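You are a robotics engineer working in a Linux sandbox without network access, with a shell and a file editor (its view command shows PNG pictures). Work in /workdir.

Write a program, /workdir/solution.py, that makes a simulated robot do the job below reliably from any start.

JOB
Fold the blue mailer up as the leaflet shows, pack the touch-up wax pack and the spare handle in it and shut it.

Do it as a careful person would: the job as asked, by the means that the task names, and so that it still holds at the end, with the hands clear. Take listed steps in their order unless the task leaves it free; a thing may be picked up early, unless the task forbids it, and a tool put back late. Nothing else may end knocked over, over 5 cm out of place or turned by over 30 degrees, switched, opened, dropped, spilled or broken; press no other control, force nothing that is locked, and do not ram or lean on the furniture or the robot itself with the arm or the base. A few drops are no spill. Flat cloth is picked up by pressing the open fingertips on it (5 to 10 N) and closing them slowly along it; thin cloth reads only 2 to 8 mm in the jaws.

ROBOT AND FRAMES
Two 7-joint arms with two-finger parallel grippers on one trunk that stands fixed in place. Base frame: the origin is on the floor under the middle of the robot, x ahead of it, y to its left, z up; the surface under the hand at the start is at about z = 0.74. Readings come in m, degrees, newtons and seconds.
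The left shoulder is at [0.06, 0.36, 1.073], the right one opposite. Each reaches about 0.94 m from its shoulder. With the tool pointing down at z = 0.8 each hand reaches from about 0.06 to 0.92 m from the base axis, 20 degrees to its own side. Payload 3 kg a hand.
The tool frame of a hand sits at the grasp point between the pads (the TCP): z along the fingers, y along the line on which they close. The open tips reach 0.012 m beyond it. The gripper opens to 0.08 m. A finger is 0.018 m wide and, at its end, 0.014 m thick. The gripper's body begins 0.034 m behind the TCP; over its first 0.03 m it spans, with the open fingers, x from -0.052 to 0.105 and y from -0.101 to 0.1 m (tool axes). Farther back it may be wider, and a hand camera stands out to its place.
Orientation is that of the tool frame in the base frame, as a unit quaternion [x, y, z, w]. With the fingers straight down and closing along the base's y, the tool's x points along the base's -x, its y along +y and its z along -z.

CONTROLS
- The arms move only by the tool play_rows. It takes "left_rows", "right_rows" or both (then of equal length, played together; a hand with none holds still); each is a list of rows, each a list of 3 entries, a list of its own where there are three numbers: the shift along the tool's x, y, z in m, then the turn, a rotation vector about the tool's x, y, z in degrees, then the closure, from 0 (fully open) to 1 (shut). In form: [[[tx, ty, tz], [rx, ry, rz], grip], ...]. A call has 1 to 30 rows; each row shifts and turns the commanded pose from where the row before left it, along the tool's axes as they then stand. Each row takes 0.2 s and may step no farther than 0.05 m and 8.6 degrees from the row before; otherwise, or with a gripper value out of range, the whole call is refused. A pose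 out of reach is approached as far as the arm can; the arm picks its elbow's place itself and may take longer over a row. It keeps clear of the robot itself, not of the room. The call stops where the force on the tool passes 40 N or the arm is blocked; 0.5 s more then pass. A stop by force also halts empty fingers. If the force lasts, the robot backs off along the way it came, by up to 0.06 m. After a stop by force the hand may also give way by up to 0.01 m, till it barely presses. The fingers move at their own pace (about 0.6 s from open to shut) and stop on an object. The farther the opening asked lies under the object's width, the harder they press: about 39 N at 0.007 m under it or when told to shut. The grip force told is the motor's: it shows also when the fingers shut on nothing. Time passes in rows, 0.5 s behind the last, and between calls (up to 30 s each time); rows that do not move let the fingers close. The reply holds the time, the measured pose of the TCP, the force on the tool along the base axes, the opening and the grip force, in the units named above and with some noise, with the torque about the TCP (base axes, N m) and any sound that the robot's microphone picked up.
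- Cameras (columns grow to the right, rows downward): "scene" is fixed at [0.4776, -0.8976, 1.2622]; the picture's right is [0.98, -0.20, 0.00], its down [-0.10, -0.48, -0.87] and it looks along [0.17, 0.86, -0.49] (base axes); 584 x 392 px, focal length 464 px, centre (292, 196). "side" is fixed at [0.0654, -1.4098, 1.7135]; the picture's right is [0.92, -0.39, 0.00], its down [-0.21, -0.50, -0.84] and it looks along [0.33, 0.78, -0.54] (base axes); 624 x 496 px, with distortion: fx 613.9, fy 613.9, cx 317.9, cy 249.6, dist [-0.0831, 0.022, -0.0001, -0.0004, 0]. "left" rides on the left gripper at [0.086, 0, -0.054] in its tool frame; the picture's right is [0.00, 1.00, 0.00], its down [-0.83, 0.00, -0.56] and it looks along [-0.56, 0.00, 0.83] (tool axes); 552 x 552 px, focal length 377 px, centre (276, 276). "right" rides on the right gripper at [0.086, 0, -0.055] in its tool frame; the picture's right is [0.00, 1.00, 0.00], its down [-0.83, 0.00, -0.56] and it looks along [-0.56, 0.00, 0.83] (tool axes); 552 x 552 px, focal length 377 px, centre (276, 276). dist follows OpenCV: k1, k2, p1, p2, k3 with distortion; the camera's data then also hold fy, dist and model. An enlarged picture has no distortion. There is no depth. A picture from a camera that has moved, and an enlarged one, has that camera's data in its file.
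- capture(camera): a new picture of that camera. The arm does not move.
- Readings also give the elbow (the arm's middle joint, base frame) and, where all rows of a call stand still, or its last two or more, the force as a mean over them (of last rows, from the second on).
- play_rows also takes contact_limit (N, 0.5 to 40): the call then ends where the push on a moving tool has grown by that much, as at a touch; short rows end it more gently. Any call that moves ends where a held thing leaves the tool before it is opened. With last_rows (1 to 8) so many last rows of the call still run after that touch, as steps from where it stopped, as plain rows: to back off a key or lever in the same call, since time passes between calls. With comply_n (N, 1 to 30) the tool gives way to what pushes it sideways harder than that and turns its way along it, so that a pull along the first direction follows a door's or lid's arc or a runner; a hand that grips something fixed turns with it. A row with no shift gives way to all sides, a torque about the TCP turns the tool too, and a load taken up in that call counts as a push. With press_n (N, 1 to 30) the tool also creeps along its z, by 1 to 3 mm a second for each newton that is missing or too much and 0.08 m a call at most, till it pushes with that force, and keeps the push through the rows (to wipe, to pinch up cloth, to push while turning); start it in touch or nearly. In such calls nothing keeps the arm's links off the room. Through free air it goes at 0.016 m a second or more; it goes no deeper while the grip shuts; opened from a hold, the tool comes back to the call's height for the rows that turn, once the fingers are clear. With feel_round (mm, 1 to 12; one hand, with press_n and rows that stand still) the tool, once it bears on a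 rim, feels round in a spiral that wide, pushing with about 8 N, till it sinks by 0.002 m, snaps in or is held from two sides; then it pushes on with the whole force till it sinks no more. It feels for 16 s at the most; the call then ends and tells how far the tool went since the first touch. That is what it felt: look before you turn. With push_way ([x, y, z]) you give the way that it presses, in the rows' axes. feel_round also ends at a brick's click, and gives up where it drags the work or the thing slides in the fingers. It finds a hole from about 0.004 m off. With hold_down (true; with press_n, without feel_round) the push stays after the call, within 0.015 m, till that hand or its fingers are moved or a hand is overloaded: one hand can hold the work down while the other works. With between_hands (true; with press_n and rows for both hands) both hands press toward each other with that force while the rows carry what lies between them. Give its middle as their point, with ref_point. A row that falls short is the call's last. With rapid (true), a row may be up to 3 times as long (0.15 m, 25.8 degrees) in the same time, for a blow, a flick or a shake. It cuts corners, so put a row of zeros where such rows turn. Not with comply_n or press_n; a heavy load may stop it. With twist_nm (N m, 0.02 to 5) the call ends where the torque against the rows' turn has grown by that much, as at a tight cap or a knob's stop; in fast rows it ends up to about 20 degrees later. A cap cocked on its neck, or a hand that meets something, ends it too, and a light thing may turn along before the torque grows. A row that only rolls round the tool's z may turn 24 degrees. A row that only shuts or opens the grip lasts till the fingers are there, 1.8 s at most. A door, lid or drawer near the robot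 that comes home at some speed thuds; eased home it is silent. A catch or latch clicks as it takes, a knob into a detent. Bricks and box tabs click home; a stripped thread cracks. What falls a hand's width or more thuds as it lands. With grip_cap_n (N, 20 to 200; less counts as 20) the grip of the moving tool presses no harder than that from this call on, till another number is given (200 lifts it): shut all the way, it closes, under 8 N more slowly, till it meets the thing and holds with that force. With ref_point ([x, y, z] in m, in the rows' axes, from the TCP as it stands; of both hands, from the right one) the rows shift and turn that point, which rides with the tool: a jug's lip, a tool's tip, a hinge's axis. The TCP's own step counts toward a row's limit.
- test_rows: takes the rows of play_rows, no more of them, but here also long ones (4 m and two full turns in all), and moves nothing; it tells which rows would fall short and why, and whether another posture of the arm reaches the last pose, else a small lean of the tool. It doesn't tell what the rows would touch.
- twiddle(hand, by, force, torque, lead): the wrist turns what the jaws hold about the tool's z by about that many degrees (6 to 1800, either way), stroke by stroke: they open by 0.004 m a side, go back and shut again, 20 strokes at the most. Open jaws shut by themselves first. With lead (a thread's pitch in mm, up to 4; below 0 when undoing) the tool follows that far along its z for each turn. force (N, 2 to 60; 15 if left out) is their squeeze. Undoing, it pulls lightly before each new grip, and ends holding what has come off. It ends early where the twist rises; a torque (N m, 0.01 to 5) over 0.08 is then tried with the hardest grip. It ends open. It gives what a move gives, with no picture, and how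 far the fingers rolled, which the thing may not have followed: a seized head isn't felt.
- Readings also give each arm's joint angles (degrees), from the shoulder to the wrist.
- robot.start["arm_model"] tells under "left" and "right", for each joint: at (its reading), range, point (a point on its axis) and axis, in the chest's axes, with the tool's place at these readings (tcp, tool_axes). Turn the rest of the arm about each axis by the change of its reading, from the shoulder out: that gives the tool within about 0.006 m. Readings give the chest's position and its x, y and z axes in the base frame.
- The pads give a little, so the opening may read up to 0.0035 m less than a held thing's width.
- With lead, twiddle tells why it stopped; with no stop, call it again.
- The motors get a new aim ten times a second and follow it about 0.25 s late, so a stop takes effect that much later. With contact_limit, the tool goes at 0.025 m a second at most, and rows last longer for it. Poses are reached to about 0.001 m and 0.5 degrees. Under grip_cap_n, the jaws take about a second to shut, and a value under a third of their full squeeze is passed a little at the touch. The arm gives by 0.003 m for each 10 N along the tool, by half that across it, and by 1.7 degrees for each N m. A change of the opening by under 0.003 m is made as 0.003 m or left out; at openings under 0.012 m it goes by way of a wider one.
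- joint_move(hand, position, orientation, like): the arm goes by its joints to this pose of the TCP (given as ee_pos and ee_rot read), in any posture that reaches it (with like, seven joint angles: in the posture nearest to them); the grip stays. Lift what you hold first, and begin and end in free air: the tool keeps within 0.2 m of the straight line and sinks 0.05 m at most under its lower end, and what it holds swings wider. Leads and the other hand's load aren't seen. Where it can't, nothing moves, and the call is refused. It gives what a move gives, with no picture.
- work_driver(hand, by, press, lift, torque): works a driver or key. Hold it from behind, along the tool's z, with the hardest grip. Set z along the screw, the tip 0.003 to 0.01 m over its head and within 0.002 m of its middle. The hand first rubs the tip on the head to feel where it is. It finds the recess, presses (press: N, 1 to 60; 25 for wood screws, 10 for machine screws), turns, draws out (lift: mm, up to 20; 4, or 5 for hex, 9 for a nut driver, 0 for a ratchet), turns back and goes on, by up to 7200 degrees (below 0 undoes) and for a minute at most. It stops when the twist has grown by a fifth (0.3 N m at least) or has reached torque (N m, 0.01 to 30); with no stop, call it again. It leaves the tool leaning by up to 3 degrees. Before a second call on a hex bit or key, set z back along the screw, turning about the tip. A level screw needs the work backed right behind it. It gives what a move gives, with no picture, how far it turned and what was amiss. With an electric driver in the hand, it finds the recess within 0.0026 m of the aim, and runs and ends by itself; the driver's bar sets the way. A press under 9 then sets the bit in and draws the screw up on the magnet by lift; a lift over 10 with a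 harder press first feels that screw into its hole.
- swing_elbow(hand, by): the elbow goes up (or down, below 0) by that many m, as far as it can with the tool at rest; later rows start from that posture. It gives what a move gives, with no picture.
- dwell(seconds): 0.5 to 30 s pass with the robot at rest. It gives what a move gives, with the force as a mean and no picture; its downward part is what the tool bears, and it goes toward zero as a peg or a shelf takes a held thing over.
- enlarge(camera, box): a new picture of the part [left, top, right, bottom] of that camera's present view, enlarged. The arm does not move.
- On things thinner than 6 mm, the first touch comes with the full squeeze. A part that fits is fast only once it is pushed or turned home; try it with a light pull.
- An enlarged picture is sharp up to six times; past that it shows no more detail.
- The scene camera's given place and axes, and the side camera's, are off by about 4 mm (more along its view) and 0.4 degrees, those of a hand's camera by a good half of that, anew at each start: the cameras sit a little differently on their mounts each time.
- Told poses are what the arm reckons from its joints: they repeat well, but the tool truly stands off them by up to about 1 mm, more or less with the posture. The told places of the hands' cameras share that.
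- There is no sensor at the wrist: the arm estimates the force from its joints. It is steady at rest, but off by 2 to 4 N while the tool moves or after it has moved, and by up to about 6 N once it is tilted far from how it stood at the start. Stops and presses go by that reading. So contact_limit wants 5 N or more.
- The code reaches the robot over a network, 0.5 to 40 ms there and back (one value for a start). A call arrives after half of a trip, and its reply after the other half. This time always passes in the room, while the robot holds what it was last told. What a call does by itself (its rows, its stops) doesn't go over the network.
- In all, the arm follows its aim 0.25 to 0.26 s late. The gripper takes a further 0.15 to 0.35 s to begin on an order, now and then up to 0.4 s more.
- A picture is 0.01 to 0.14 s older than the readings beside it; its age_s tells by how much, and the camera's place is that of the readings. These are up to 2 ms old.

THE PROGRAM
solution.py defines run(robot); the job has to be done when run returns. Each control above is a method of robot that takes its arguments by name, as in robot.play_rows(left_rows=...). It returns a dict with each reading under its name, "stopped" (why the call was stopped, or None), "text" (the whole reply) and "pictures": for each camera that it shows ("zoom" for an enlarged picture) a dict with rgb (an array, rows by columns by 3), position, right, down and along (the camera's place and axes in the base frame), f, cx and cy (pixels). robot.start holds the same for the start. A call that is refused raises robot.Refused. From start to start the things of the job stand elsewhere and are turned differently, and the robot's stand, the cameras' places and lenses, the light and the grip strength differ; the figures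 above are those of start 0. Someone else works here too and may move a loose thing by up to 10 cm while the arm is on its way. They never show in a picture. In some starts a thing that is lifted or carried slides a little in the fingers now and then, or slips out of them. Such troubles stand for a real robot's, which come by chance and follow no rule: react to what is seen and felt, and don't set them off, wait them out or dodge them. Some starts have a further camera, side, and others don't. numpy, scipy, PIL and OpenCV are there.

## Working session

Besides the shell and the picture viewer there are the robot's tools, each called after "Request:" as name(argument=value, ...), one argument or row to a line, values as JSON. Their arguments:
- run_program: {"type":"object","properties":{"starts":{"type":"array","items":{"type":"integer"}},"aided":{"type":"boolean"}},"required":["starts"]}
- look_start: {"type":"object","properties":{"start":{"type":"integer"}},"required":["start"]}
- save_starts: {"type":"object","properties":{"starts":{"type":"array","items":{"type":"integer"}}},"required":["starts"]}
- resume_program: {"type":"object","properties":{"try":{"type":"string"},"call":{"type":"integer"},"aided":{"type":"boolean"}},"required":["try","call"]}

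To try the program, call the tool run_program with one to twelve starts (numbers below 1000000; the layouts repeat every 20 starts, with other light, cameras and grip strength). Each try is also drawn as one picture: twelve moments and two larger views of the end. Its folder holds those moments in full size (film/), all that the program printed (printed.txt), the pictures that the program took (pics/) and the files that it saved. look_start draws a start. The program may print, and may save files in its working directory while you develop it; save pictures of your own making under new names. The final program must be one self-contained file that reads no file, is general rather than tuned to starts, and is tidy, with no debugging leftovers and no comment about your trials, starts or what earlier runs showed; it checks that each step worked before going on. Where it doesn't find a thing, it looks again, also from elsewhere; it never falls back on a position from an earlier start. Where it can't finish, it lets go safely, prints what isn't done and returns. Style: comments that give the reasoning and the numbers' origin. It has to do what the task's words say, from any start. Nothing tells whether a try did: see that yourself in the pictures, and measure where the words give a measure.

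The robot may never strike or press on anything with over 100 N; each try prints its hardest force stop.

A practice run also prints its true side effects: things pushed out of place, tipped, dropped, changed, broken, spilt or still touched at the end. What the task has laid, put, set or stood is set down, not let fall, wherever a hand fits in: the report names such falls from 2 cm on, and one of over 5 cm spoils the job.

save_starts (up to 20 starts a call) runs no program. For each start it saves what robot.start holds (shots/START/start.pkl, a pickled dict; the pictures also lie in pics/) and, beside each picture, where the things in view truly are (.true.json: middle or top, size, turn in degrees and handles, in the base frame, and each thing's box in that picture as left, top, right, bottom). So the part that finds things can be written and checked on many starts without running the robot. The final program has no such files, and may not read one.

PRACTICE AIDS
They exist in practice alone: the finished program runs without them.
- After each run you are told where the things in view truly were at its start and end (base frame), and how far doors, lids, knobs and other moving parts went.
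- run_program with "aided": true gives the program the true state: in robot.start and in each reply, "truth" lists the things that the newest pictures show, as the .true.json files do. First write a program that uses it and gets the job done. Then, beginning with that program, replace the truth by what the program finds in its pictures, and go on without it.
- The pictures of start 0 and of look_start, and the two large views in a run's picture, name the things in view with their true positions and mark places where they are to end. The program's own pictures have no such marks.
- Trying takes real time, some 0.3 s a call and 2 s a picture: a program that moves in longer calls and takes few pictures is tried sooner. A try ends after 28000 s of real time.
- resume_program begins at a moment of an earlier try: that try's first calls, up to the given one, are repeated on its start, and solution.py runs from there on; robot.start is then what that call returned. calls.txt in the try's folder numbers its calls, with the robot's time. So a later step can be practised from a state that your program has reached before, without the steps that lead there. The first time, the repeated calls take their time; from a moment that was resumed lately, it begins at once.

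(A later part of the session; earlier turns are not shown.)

```bash
cd /workdir && ls && cat build.sh show.sh
```

```text
__pycache__
build.sh
dev
geo.py
kin.py
pics
runs
scan.py
shots
show.sh
solution.py
start0
tools.py
view
#!/bin/bash
cd /workdir; cat dev/lib.py dev/model.py dev/steps.py dev/run.py > solution.py; python3 -m py_compile solution.py
#!/bin/bash
# show.sh [cols] [width] : log of the last run and a sheet of its own pictures in view/a.png
d=$(ls -d runs/* | tail -1); cat $d/log.txt 2>/dev/null | cut -c1-200 | tail -${3:-70}
python3 -c "
from tools import *
fs=[f for f in sorted(glob.glob('$d/pics/*.png')) if '/000_' not in f]
if fs: sheet(fs,'view/a.png',${1:-3},w=${2:-480})"
```

```bash
cd /workdir && cat dev/lib.py dev/model.py
```

```text
import numpy as np, pickle
from scipy.spatial.transform import Rotation as Rot
np.set_printoptions(precision=1,suppress=True,linewidth=200)
def rx(a): return Rot.from_euler('x',a,degrees=True).as_matrix()
def ry(a): return Rot.from_euler('y',a,degrees=True).as_matrix()
def rz(a): return Rot.from_euler('z',a,degrees=True).as_matrix()
def sin(a): return np.sin(np.radians(a))
def cos(a): return np.cos(np.radians(a))
def V(*a): return np.array(a,float)
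DOWN=np.diag([-1.,1,-1]); SIDE={'left':1,'right':-1}; OTHER={'left':'right','right':'left'}
def hand(az,lean=0,to=0):
    """tool x (camera side) toward azimuth az; wrist leaning by lean toward azimuth to"""
    return rz(to)@ry(lean)@rz(-to)@rz(az+180)@DOWN
def split(h,R):
    w=-R[:,2]; lean=np.degrees(np.arccos(np.clip(w[2],-1,1))); to=np.degrees(np.arctan2(w[1],w[0]))
    x=rz(to)@ry(-lean)@rz(-to)@R[:,0]; az=SIDE[h]*np.degrees(np.arctan2(x[1],x[0]))
    return V(SIDE[h]*((az+75)%360-75),lean*cos(to),lean*sin(to))
def join(o): return hand(o[0],np.hypot(o[1],o[2]),np.degrees(np.arctan2(o[2],o[1])))
def Q7(h,a): return a-184
def rest(h,az=None): return V(620,SIDE[h]*390,1000),hand(SIDE[h]*150 if az is None else az)
class Frame:
    def __init__(s,x,y,yaw): s.c=V(x,y,740); s.R=rz(yaw); s.yaw=yaw
    def p(s,*a): return s.c+s.R@V(*a)
    def inv(s,p): return (p-s.c)@s.R
    def pose(s,at,R,point=(0,0,12)):
        R=s.R@R; return s.p(*at)-R@V(*point),R
    def __repr__(s): return '(%.1f %.1f %.1f)'%(s.c[0],s.c[1],s.yaw)
class Rig:
    def __init__(s,robot):
        s.robot=robot; s.r=robot.start; s.cmd={}; s.g={}; s.T={}; s.clicks=0
        for h in SIDE: s.sync(h); s.g[h]=float(np.clip(s.r[h+'_width']*1000,0,80)) if s.r[h+'_gripper_force']<5 else 0
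        s.note(s.r)
    def note(s,r):
        if 'left_ee_pos' in r: s.r=r
        s.fresh=set(); s.clicks+=sum(l.count('click') for l in r.get('text','').split('\n') if l.startswith('heard'))
        for t in r.get('truth',[]): n=t['name'].replace('blue mailer ',''); s.T[n]=t; s.fresh.add(n)
        return r
    def meas(s,h): return np.array(s.r[h+'_ee_pos'])*1000,Rot.from_quat(s.r[h+'_ee_rot']).as_matrix()
    def sync(s,h): s.cmd[h]=s.meas(h)
    def F(s,h): return np.array(s.r[h+'_wrist_force'])
    def ang(s,*names): return ' '.join('%s=%.0f%s'%(''.join(w[0] for w in n.split()),s.T[n]['now'],'' if n in s.fresh else '?') for n in names if n in s.T)
    def play(s,paths,**kw):
        n=max(len(p) for p in paths.values())
        for i in range(0,n,30):
            args={}
            for h,path in paths.items():
                path=list(path)+[path[-1]]*(n-len(path)); rows=[]; p0,R0=s.cmd[h]
                for p,R,g in path[i:i+30]:
                    rows.append([(R0.T@(p-p0)/1000).tolist(),np.degrees(Rot.from_matrix(R0.T@R).as_rotvec()).tolist(),float(1-g/80)]); p0,R0=p,R
                args[h+'_rows']=rows; s.cmd[h]=(p0,R0); s.g[h]=g
            s.note(s.robot.play_rows(**args,**kw))
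            if s.r['stopped']:
                print('  STOP',s.r['stopped'][:70],s.F('left'),s.F('right'))
                if 'left the tool' in s.r['stopped']:
                    for h in paths: s.sync(h)
                    return s.both({h:p[-1] for h,p in paths.items()},step=3)
                if 'contact_limit' not in kw: s.cap('side'); raise SystemExit
                for h in paths: s.sync(h)
                return False
            for h in paths:
                e=np.linalg.norm(s.meas(h)[0]-s.cmd[h][0]); a=np.degrees(Rot.from_matrix(s.meas(h)[1].T@s.cmd[h][1]).magnitude())
                if 'out of reach' in s.r['text']: print('  REACH',[l[:160] for l in s.r['text'].split('\n') if 'out of reach' in l])
                if e>12+0.4*np.linalg.norm(s.F(h)) or a>5:
                    print('  SHORT',h,round(e),round(a),s.r[h+'_joint angles']); s.cap('side'); raise SystemExit
        return True
    def line(s,h,ways,step=40,turn=8,n=None):
        p0,R0=s.cmd[h]; g=s.g[h]; out=[]
        for w in ways:
            p,R=w[0],w[1]; g=w[2] if len(w)>2 else g
            o0,o1=split(h,R0),split(h,R); d=o1-o0
            k=n or max(1,int(np.ceil(max(np.linalg.norm(p-p0)/step,(abs(d[0])+np.hypot(d[1],d[2]))/turn)-1e-6)))
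            out+=[(p0+(p-p0)*j/k,join(o0+d*j/k),g) for j in range(1,k+1)]
            p0,R0=p,R
        return out
    def go(s,h,*ways,step=40,turn=8,**kw): return s.play({h:s.line(h,ways,step,turn)},**kw)
    def both(s,ways,step=40,turn=8,**kw):
        n=max(len(s.line(h,[w],step,turn)) for h,w in ways.items())
        return s.play({h:s.line(h,[w],n=n) for h,w in ways.items()},**kw)
    def free(s,h,*ways):
        """a move that ends in free air: there the reading is the robot's own aim, so a drift can be taken out"""
        s.go(h,*ways); s.true(h)
    def true(s,h):
        want=s.cmd[h]; p,R=s.meas(h)
        if np.linalg.norm(p-want[0])>1.3 or np.degrees(Rot.from_matrix(R.T@want[1]).magnitude())>0.9:
            print('  drift',h,p-want[0]); s.sync(h); s.go(h,want)
    def home(s,h,az=None):
        """from a pose in free air: up, out to the side, and back into the plain elbow-up posture"""
        p,R=rest(h,az); s.go(h,(p,hand(split(h,s.cmd[h][1])[0])))
        a=split(h,R)[0]*SIDE[h]
        if abs(s.q(h)[2])<10: return s.free(h,(p,R))
        print('  reset',h,s.q(h))
        s.note(s.robot.joint_move(hand=h,position=(p/1000).tolist(),orientation=Rot.from_matrix(R).as_quat().tolist(),like=[-3,8,0,122,0,50,Q7(h,a)]))
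        s.sync(h); print('   ->',s.q(h),s.meas(h)[0]-p)
    def q(s,h): return np.round(s.r[h+'_joint angles']).astype(int).tolist()
    def grip(s,h,g,**kw): return s.play({h:[s.cmd[h]+(g,)]},**kw)
    def wait(s,t): s.note(s.robot.dwell(seconds=t))
    def up(s,h,z): p,R=s.cmd[h]; return V(p[0],p[1],max(p[2],740+z)),R
    def cap(s,c):
        r=s.note(s.robot.capture(camera=c)); return r['pictures'][c]
    def zoom(s,c,P,half=60):
        cam=s.robot.start['pictures'][c] if c in s.robot.start['pictures'] else s.cap(c)
        d=P/1000-cam['position']; u=cam['f']*d@cam['right']/(d@cam['along'])+cam['cx']; v=cam['f']*d@cam['down']/(d@cam['along'])+cam['cy']
        H,W=cam['rgb'].shape[:2]; hv=half*H/W
        u=np.clip(u,half,W-half); v=np.clip(v,hv,H-hv)
        return s.note(s.robot.enlarge(camera=c,box=[int(u-half),int(v-hv),int(u+half),int(v+hv)]))
    def look(s,*need):
        seen=set(s.fresh)
        for c in ('scene','left','right','side'):
            s.cap(c); seen|=s.fresh
            if all(n in seen for n in need+('blue mailer',)): break
        s.fresh=seen; return s.frame()
    def frame(s):
        """the base's true pose, the yaw refined from the pivots that ride on the base"""
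        m=s.T['blue mailer']; A=[(0,0)]; B=[m['centre'][:2]]
        for n,q in (('front wall',(0,-54)),('back wall',(0,54)),('right outer wall',(93.2,0)),('left outer wall',(-93.2,0))):
            if n in s.fresh: A.append(q); B.append(s.T[n]['pivot'][:2])
        A=np.array(A,float); B=np.array(B)*1000; a=A-A.mean(0); b=B-B.mean(0); yaw=m['yaw']
        if len(A)>2: yaw+=np.clip((np.degrees(np.arctan2((a[:,0]*b[:,1]-a[:,1]*b[:,0]).sum(),(a*b).sum()))-yaw+180)%360-180,-0.5,0.5)
        c=(B-A@rz(yaw)[:2,:2].T).mean(0); return Frame(c[0],c[1],yaw)
_log=open('log.txt','w')
def print(*a):
    _log.write(' '.join(str(x) for x in a)+'\n'); _log.flush()
def _mirror(half): return half+[(-x,y) for x,y in half[::-1]]
def _arc(cx,cy,r,a0,a1,n=5): return [(cx+r*cos(a),cy+r*sin(a)) for a in np.linspace(a0,a1,n)]
PANELS={'base':(None,None,None,_mirror([(93.2,-54),(93.2,54)])),
 'front':('base',(0,-54),(-1,0),_mirror(_arc(0,-114.5,10.5,90,0,4)+[(90,-114.5),(90,-54)])),
 'back':('base',(0,54),(1,0),_mirror([(90,54),(90,115)])),
 'lid':('back',(0,115),(1,0),_mirror([(82,115),(82,219.5)])),
 'tuck':('lid',(0,219.5),(1,0),_mirror([(77.3,219.5)]+_arc(55.3,251.8,22,0,90)))}
for s in (1,-1):
    for name,parent,x,outline in (
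        ('front ear','front',90,[(90,-112),(115,-111),(139.4,-97),(139.4,-61),(135,-57),(90,-57)]),
        ('back ear','back',90,[(90,57),(135,57),(139.4,61),(139.4,97),(115,111),(90,112)]),
        ('wing','lid',82,[(82+e,117.5+0.016*e*e) for e in (0,13,26,39,51.6)]+[(133.6,194),(82,212)]),
        ('outer','base',93.2,[(93.2,-55.3),(154.4,-55.3),(154.4,55.3),(93.2,55.3)]),
        ('top',('outer',s),154.4,[(154.4,-50.5),(161.1,-50.5),(161.1,50.5),(154.4,50.5)]),
        ('inner',('top',s),161.1,[(161.1,-50.5),(219.3,-48),(219.3,48),(161.1,50.5)])):
        PANELS[name,s]=(parent,(s*x,0),(0,-s),[(s*u,v) for u,v in outline[::s]])
def placed(angles):
    """for each panel (R,t): flat-blank point (x,y,0 at mid-plane) -> mailer frame"""
    out={'base':(np.eye(3),V(0,0,1.5))}
    for name,(parent,at,axis,_) in PANELS.items():
        if parent:
            R,t=out[parent]; Q=Rot.from_rotvec(np.radians(angles.get(name,0))*V(*axis,0)).as_matrix(); c=V(*at,0)
            out[name]=(R@Q,t+R@(c-Q@c))
    return out
```

```bash
cd /workdir && cat dev/steps.py dev/run.py
```

```text
EDGE=490
def wrap(a): return (a+180)%360-180
def between(M,T,f): return Frame(*(M.c+(T.c-M.c)*f)[:2],M.yaw+wrap(T.yaw-M.yaw)*f)
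def reach(h,p): return np.hypot(p[0]-60,p[1]-360*SIDE[h])
CORNERS=[((-s*139.4,-55.3),back) for s in (1,-1) for back in ((s*139.4,55.3),(s*77.3,219.5))]
def spot(corner,az,c):
    hx,hy=(9,14) if az%180==0 else (14,9)
    return corner[0]+np.sign(corner[0])*(hx+c),corner[1]+np.sign(corner[1])*(hy+c)
def cage_plan(M,T):
    for f in (1,.75,.5,.35,.2):
        best=None
        for pair in CORNERS:
            for l,r in (pair,pair[::-1]):
                worst=0
                for k in (0,.5,1):
                    F=between(M,T,f*k); pl,pr=F.p(*l,0),F.p(*r,0); d=pl-pr
                    worst=max(worst,abs(np.degrees(np.arctan2(d[0],d[1])))/52,(reach('left',pl)-600)/160,(reach('right',pr)-600)/160)
                if worst<1 and (best is None or worst<best[0]): best=(worst,{'left':l,'right':r},between(M,T,f))
        if best: return best[1:]
def cage(G,M,T):
    """slide the flat blank from M toward T between two fingertips in opposite inside corners"""
    corner,T=cage_plan(M,T); mid=between(M,T,.5).yaw
    az={h:min((0,90,180,270),key=lambda a:abs(wrap(mid+a-SIDE[h]*120))) for h in SIDE}
    def at(F,c,z): return {h:F.pose(spot(corner[h],az[h],c)+(z,),hand(az[h]))+(0,) for h in SIDE}
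    G.both(at(M,8,120)); G.both(at(M,8,25)); [G.true(h) for h in SIDE]; G.both(at(M,8,0.8),step=8); G.both(at(M,0.8,0.8),step=3)
    n=int(np.ceil(max(abs(wrap(T.yaw-M.yaw))/3,np.linalg.norm(T.c-M.c)/10)))
    G.play({h:[at(between(M,T,k/n),0.8,0.8)[h] for k in range(1,n+1)] for h in SIDE})
    print('caged',T,G.frame(),G.F('left'),G.F('right'))
    G.both(at(T,6,0.8),step=3); G.both(at(T,6,100))
def press(G,h,M,at,R,g,force=14,high=100):
    drop=9*np.sqrt(1-min(1,R[2,2]**2))
    P=lambda z: M.pose((at[0],at[1],at[2]+drop+z),R)+(g,)
    G.free(h,P(high),P(12)); G.go(h,P(2),step=5); f0=G.F(h)[2]
    for d in np.arange(4,10.1,1.5):
        G.go(h,P(-d),step=3)
        if G.F(h)[2]-f0>force-2: break
    print('press',d,G.F(h),f0,G.q(h))
def ramp(M,hinge,out,x,a,r,lean):
    """pose with the fingertips on the outer face of a flap at angle a, r from its hinge (out=+-1: flap lies toward +-y)"""
    R=hand(-90*out,lean,90*out); n=V(0,-out*sin(a),cos(a))
    at=V(x,hinge+out*r*cos(a),1.5+r*sin(a))-1.5*n
    return M.pose(at,R,(9*np.clip(8*n@R[:,0],-1,1),0,12))
def front_wall(G,M):
    st=lambda t: print(t,G.F('right')@M.R,G.F('left')@M.R,G.ang('front wall','left front ear'),G.frame(),G.T['blue mailer']['tilt'],G.q('right'))
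    assert M.p(-78+26,-107,0)[0]<EDGE-5
    press(G,'left',M,(40,-12,3),hand(-90,40,90),80,force=16)
    R=hand(90,38,-90); P=lambda y,z: M.pose((-78,y,z),R,(9,0,12))+(0,)
    G.free('right',P(-135,100),P(-135,10)); G.go('right',P(-135,-9),P(-108,-9),step=8); st('under')
    A=lambda a: ramp(M,-54,-1,np.interp(a,(25,70),(-78,-25)),a,np.interp(a,(0,60),(53,48)),np.interp(a,(0,25,110),(38,50,58)))
    G.go('right',*[A(a) for a in np.arange(-8,30,6)]); st('28')
    G.go('right',*[A(a) for a in np.arange(34,137,6)]); st('136')
    G.wait(3); st('held')
    G.go('right',*[A(a) for a in np.arange(130,60,-8)]); st('free')
    G.both({'right':G.up('right',120),'left':G.up('left',120)})
def back_lift(G,M):
    st=lambda t: print(t,G.F('left')@M.R,G.F('right')@M.R,G.ang('back wall','lid','tuck flap'),G.frame(),G.T['blue mailer']['tilt'],G.q('left'))
    assert M.p(-58+26,263,0)[0]<EDGE-5
    G.home('left',270)
    press(G,'right',M,(35,-12,3),hand(-90,8,-90),80,force=17)
    R=hand(-90,38,90); P=lambda y,z: M.pose((-58,y,z),R,(9,0,12))+(0,)
    G.free('left',P(295,100),P(295,10)); G.go('left',P(295,-9),P(266,-9),step=8)
    A=lambda a,r=None: ramp(M,54,1,-58,a,r or np.interp(a,(0,60),(210,190)),np.interp(a,(0,8,90),(38,45,60)))
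    G.go('left',*[A(a) for a in np.r_[0:12:2,12:65:4]]); st(64)
    G.go('left',*[A(a) for a in np.arange(56,15,-8)],A(16,250)); st('free')
    G.both({'right':G.up('right',130),'left':G.up('left',200)})
def back_wall(G,M):
    st=lambda t: print(t,G.F('left')@M.R,G.F('right')@M.R,G.ang('back wall','lid','tuck flap','left outer wall','left back ear'),G.frame(),G.T['blue mailer']['tilt'],G.q('left'))
    G.go('right',M.pose((-60,-120,200),hand(-90)),M.pose((-195,0,160),hand(180))+(66,))
    press(G,'right',M,(-195,0,3),hand(180),66,force=20)
    x=-35; A=lambda a,r=None: ramp(M,54,1,x,a,r or np.interp(a,(20,60),(203,190)),np.interp(a,(8,90),(45,60)))+(0,)
    G.free('left',M.pose((x,330,150),hand(-90,40,90))+(0,),A(16,250)); G.go('left',A(16),step=20); st('under')
    G.go('left',*[A(a) for a in np.arange(20,90,4)]); st(88)
    x=-12; B=lambda a: ramp(M,54,1,x,a,np.interp(a,(100,150),(54,51)),np.interp(a,(95,150),(62,38)))
    G.go('left',B(88),step=20); st('slid')
    G.go('left',*[B(a) for a in np.arange(94,135,6)]); st(130)
    for a in (140,148,154,160):
        G.go('left',B(a),step=1.5); G.wait(1); st(a); print(M.inv(G.meas('left')[0])-M.inv(G.cmd['left'][0]))
    G.wait(4); st('held')
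    G.go('left',*[B(a) for a in np.arange(154,94,-5)],ramp(M,54,1,x,80,50,70),M.pose((x,110,55),hand(-90,70,90))); st('free')
    G.go('left',M.pose((x,190,150),hand(-90,50,90))); G.go('right',G.up('right',150))
def wall_frame(sy,a):
    """axes and origin of the front (sy=-1) or back wall at angle a, in the mailer's frame; upright they are the mailer's own"""
    return rx(sy*(a-90)),V(0,sy*54,1.5)
def clamp_pose(M,k,z=47):
    x,lean,a=k; out=90-90*np.sign(x); W,o=wall_frame(-1,a)
    return M.pose(o+W@V(x,0,z),W@hand(out,lean,out),(0,0,0))
def state(G): return G.frame(),G.T['blue mailer']['tilt'],G.ang('front wall','back wall','lid')
def clamp(G,h,M,x,lean,to=None):
    k=(x,lean,G.T.get('front wall',{'now':76})['now'])
    G.free(h,clamp_pose(M,k,150)+(40,),clamp_pose(M,k,85)); G.go(h,clamp_pose(M,k),step=8); G.grip(h,0)
    if to: k=(x,lean,to); G.go(h,clamp_pose(M,k),turn=4)
    print('clamp',G.r[h+'_width'],G.F(h),*state(G)); return k
def carry(G,h,M,T,k):
    n=int(np.ceil(max(abs(wrap(T.yaw-M.yaw))/5,np.linalg.norm(T.c-M.c)/15)))
    G.play({h:[clamp_pose(between(M,T,j/n),k)+(0,) for j in range(1,n+1)]})
    print('carried',T,*state(G),G.F(h),G.q(h))
def unclamp(G,h,M,k):
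    G.grip(h,40); G.go(h,clamp_pose(M,k,150)); print('let go',*state(G))
def touch(at,n,R,g=0,hw=14):
    """TCP that puts the fingertips' leading corner on the point at of a face whose outward normal is n"""
    m=np.clip(-6*n@R,-1,1)
    return at+1.5*n-R@V(9*m[0],(hw+g/2)*m[1],12)
def ear_pose(M,sx,sy,a,e,r,z,R,hw=14):
    d=V(sx*cos(e),-sy*sin(e),0); n=V(sx*sin(e),sy*cos(e),0); W,o=wall_frame(sy,a)
    return M.pose(o+W@touch(V(sx*90,0,z)+r*d,n,R,0,hw),W@R,(0,0,0))+(0,)
NAME={1:'right',-1:'left'}
def front_ear(M,sx,a,e,z=41): return ear_pose(M,sx,-1,a,e,np.interp(e,(0,90),(22,27)),z,hand(-90,6,90-90*sx),16)
def back_ear(M,sx,a,e):
    """the rear finger of a part-open hand sweeps the ear, so that the camera stays in front of the wing"""
    out=90-90*sx; I=lambda es,vs: np.interp(e,es,vs); W,o=wall_frame(1,a+I((-10,20,70,110),(0,5,5,0)))
    g=I((-40,0,70,110),(78,36,36,0)); r=I((50,110),(38,27)); R=rx(4)@hand(out+180,I((70,120),(62,58)),out)
    d=V(sx*cos(e),-sin(e),0); n=V(sx*sin(e),cos(e),0); rear=np.sign(R[1,1])
    corner=V(9,rear*(g/2+I((80,100),(0,14))),12)
    return M.pose(o+W@(V(sx*90,0,I((60,120),(44,31)))+r*d+1.5*n),W@R,corner)+(g,)
def ears(G,M,sx,fa=88):
    h=NAME[sx] if M.yaw>0 else NAME[sx]; out=90-90*sx; ba=G.T.get('back wall',{'now':76})['now']
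    st=lambda t: print(t,G.F(h)@M.R,G.ang(h+' front ear',h+' back ear',h+' lid wing'),*state(G),G.q(h))
    E=lambda e,z=41: front_ear(M,sx,fa,e,z)
    G.free(h,E(-20,160),E(-20,80)); G.go(h,E(-20),step=10)
    G.go(h,*[E(e) for e in range(-10,151,10)],E(156)); st('f156'); G.wait(3)
    G.go(h,*[E(e) for e in range(140,59,-20)],E(60,110)); st('f free')
    R=hand(out+180,62,out); E=lambda e: back_ear(M,sx,ba,e)
    G.go(h,M.pose((sx*190,0,120),hand(-90,20,out))+(78,),M.pose((sx*190,30,90),R),M.pose((sx*190,45,55),R)); G.true(h); G.go(h,E(-42),step=15); st('b0')
    G.go(h,*[E(e) for e in range(-35,71,7)]); st('b70')
    G.go(h,*[E(e) for e in range(75,116,5)]); st('b115')
    G.go(h,*[E(e) for e in range(120,151,10)],E(156)); st('b156'); G.wait(3)
    G.go(h,*[E(e)[:2] for e in range(140,100,-15)],M.pose((sx*170,25,60),R)); st('b free'); G.cap(h)
    G.go(h,M.pose((sx*230,0,160),hand(out+180,30,out)))
def side_face(sx,al,be,s):
    """point on the side strip's outer face, s along the inner wall, and the face's normal; al: outer wall, be: both top creases"""
    u=lambda a: V(sx*cos(a),0,sin(a)); n=u(al+be-90)
    return V(sx*93.2,0,1.5)+61.2*u(al)+6.7*u(al+be/2)+s*u(al+be)+1.5*n,n
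def side_ramp(M,sx,al,s,lean):
    out=90-90*sx; R=hand(out+180,lean,out); at,n=side_face(sx,al,0,s)
    return M.pose(at+V(0,-8,0),R,(9*np.clip(8*n@R[:,0],-1,1),0,12))+(0,)
def side_roll(M,sx,al,be,s,lean,g=None):
    """the inner fingertip on the inner wall; with no g, the other one is on the outer wall"""
    out=90-90*sx; R=hand(-90,lean,out); at,n=side_face(sx,al,be,s); u=V(-sx*cos(lean),0,sin(lean))
    if g is None: g=(95.2+20*max(0,-sin(lean))-sx*at[0])/cos(lean)
    at=at-u*(g/2+7-7*np.clip(5*n@u,-1,1))
    return M.pose(at+V(0,-4,0),R)+(g,)
def roll_path(M,sx):
    I=np.interp
    A=[side_roll(M,sx,a,0,I(a,(30,90),(48,42)),40,I(a,(40,90),(0,44))) for a in range(28,89,4)]
    B=[side_roll(M,sx,90,b,I(b,(0,90),(42,38)),I(b,(0,90),(40,28)),I(b,(0,60),(44,52))) for b in range(0,90,6)]
    C=[side_roll(M,sx,90,b,I(b,(90,156),(38,42)),I(b,(90,150),(28,-12))) for b in range(90,157,3)]
    return A,B,C
def pinch(M,sx,g,lean,z):
    u=V(-sx*cos(lean),0,sin(lean))
    return M.pose(V(sx*(95.2-20*sin(lean)),-4,z)+u*max(g,9.7)/2,hand(-90,lean,90-90*sx))+(g,)
def side_end(G,M,sx,st):
    h=NAME[sx]; A,B,C=roll_path(M,sx)
    G.go(h,*C); st('b156')
    G.go(h,*[pinch(M,sx,g,l,z) for g,l,z in ((28,-12,31.5),(24,-12,31.3),(20,-12,31),(16,-11,30.5),(13,-5,28))],step=1); st(13)
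    G.go(h,pinch(M,sx,13,0,25),step=1.5); G.grip(h,0); st('pinch'); seat(G,M,sx,st)
def seat(G,M,sx,st):
    h=NAME[sx]; c=G.clicks
    for z in np.arange(22,4,-1.5):
        G.go(h,pinch(M,sx,0,0,z),step=1.5)
        if G.clicks>c or G.F(h)[2]>20: st(z)
        if G.F(h)[2]>(28 if G.clicks>=c+2 else 35): break
    G.go(h,pinch(M,sx,0,0,24),step=4); G.grip(h,30); G.go(h,G.up(h,150)); st('end')
def side_log(G,M,sx):
    h=NAME[sx]; o=OTHER[h]
    return lambda t: print(t,G.F(h)@M.R,G.F(o)@M.R,G.ang(*[h+' '+n for n in ('outer wall','wall top','inner wall')]),*state(G),round(G.r[h+'_width']*1000,1),round(G.r[h+'_gripper_force']),[l for l in G.r['text'].split('\n') if 'lick' in l or 'ound' in l])
def side_wall(G,M,sx,first):
    h=NAME[sx]; o=OTHER[h]; out=90-90*sx
    st=side_log(G,M,sx)
    p,R=G.cmd[o]; G.go(o,(p+V(0,0,22),R),step=8); st('lifted')
    R=hand(out+180,38,out); P=lambda x,z: M.pose((sx*x,-20,z),R,(-9,0,12))+(0,)
    G.free(h,P(255,100),P(255,15)); G.go(h,P(255,2),P(210,2),step=8)
    G.go(o,(p,G.cmd[o][1]),step=8); st('down')
    G.go(h,*[side_ramp(M,sx,a,np.interp(a,(10,60),(50,44)),np.interp(a,(5,60),(38,58))) for a in range(8,78,4)]); st('76'); G.wait(2)
    G.go(h,*[side_ramp(M,sx,a,44,55) for a in range(70,25,-8)],side_ramp(M,sx,26,85,50)); st('free')
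    if first: nudge(G,M,sx)
    A,B,C=roll_path(M,sx); G.free(h,M.pose((sx*230,0,120),hand(-90,40,out)),side_roll(M,sx,28,0,85,40,0)); G.go(h,*A); st('90')
    G.go(h,*B); st('b90')
    side_end(G,M,sx,st)
def nudge(G,M,sx):
    h=NAME[sx]; out=90-90*sx; R=hand(out+180,60,out); P=lambda x,y: M.pose((sx*x,y,122),R)+(78,)
    G.go(h,M.pose((sx*230,0,122),R)+(78,),P(160,56),P(120,56)); G.go(h,P(120,4),step=10); print('nudge',*state(G))
    G.go(h,P(120,45),step=5); G.go(h,P(170,45),M.pose((sx*230,0,122),R)+(0,)); print('nudged',*state(G))
def lid_frame(back,lid):
    """axes (x, outward normal, along the lid) and the origin on the lid's crease, in the mailer's frame"""
    W,o=wall_frame(1,back); return W@rx(lid),o+W@V(0,0,61)
def wing_pose(M,sx,back,lid,e):
    out=90-90*sx; I=lambda es,vs: np.interp(e,es,vs); W,o=lid_frame(back,lid)
    R=rz(-sx*I((0,60,150),(5,15,8)))@hand(out+180,68,out); d=V(sx*cos(e),-sin(e),0); n=V(sx*sin(e),cos(e),0)
    return M.pose(o+W@touch(V(sx*82,0,I((60,110),(40,50)))+I((60,120),(33,31))*d,n,R),W@R,(0,0,0))+(0,)
def wing(G,M,sx,back=88):
    h=NAME[sx]; out=90-90*sx; R=hand(out+180,68,out)
    st=lambda t: print(t,G.F(h)@M.R,G.ang(h+' lid wing'),*state(G),G.q(h))
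    E=lambda e: wing_pose(M,sx,back+np.interp(e,(0,20,70,110),(0,3,3,-1)),np.interp(e,(0,20,70,110),(3,5,5,1)),e)
    G.go(h,M.pose((sx*200,0,150),hand(out+180,40,out))+(0,),M.pose((sx*190,95,100),R)); G.true(h); G.go(h,E(-25),step=15); st('w0')
    G.go(h,*[E(e) for e in range(-15,71,8)]); st('w65'); G.go(h,*[E(e) for e in range(73,146,8)]); st('w145')
    for e in (152,158,164): G.go(h,E(e),step=2); st(e)
    G.wait(3); G.go(h,*[E(e) for e in range(155,70,-10)],M.pose((sx*170,10,110),R)); st('w free'); G.cap(h)
    G.go(h,M.pose((sx*230,0,170),hand(out+180,30,out)))
def tuck_pose(M,sx,back,lid,tilt=0,s=42):
    """clamp on the tuck flap, which stands tilt degrees forward of upright"""
    out=90-90*sx; W,o=lid_frame(back,lid); T=rx(tilt)
    return M.pose(o+W@V(sx*35,0,104.5)+T@V(0,0,s),T@hand(out,25,out),(0,0,0))
def tuck(G,M,sx,back=88):
    h=NAME[sx]; st=lambda t: print(t,G.F(h)@M.R,G.F(OTHER[h])@M.R,G.ang('tuck flap'),*state(G),G.q(h))
    P=lambda l,s=42: tuck_pose(M,sx,back,l,0,s)
    G.free(h,M.pose((sx*200,60,280),hand(90-90*sx,25,90-90*sx))+(50,),P(4,90)); G.go(h,P(4),step=15); G.grip(h,0); st('tuck')
    for a,b in ((0,-45),(-45,-80),(-80,-96),(-96,-108)):
        G.go(h,*[P(l) for l in np.arange(a,b,-4)-4]); st(b)
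    G.wait(3); G.go(h,*[P(l) for l in range(-104,-59,4)]); G.grip(h,40); st('let go'); G.go(h,P(-60,110))
def run(robot):
    G=Rig(robot); M=Frame(640,1,-90); k=(62,25,88); G.cap('side')
    wing(G,M,-1); G.home('left',180); unclamp(G,'right',M,k); G.home('right',-180); M=G.look(); G.T['front wall']={'now':88}
    k=clamp(G,'left',M,-22,12,88); wing(G,M,1); tuck(G,M,1); G.home('right',-180); unclamp(G,'left',M,k); G.home('left',180); G.zoom('scene',M.p(0,40,50),70)
```

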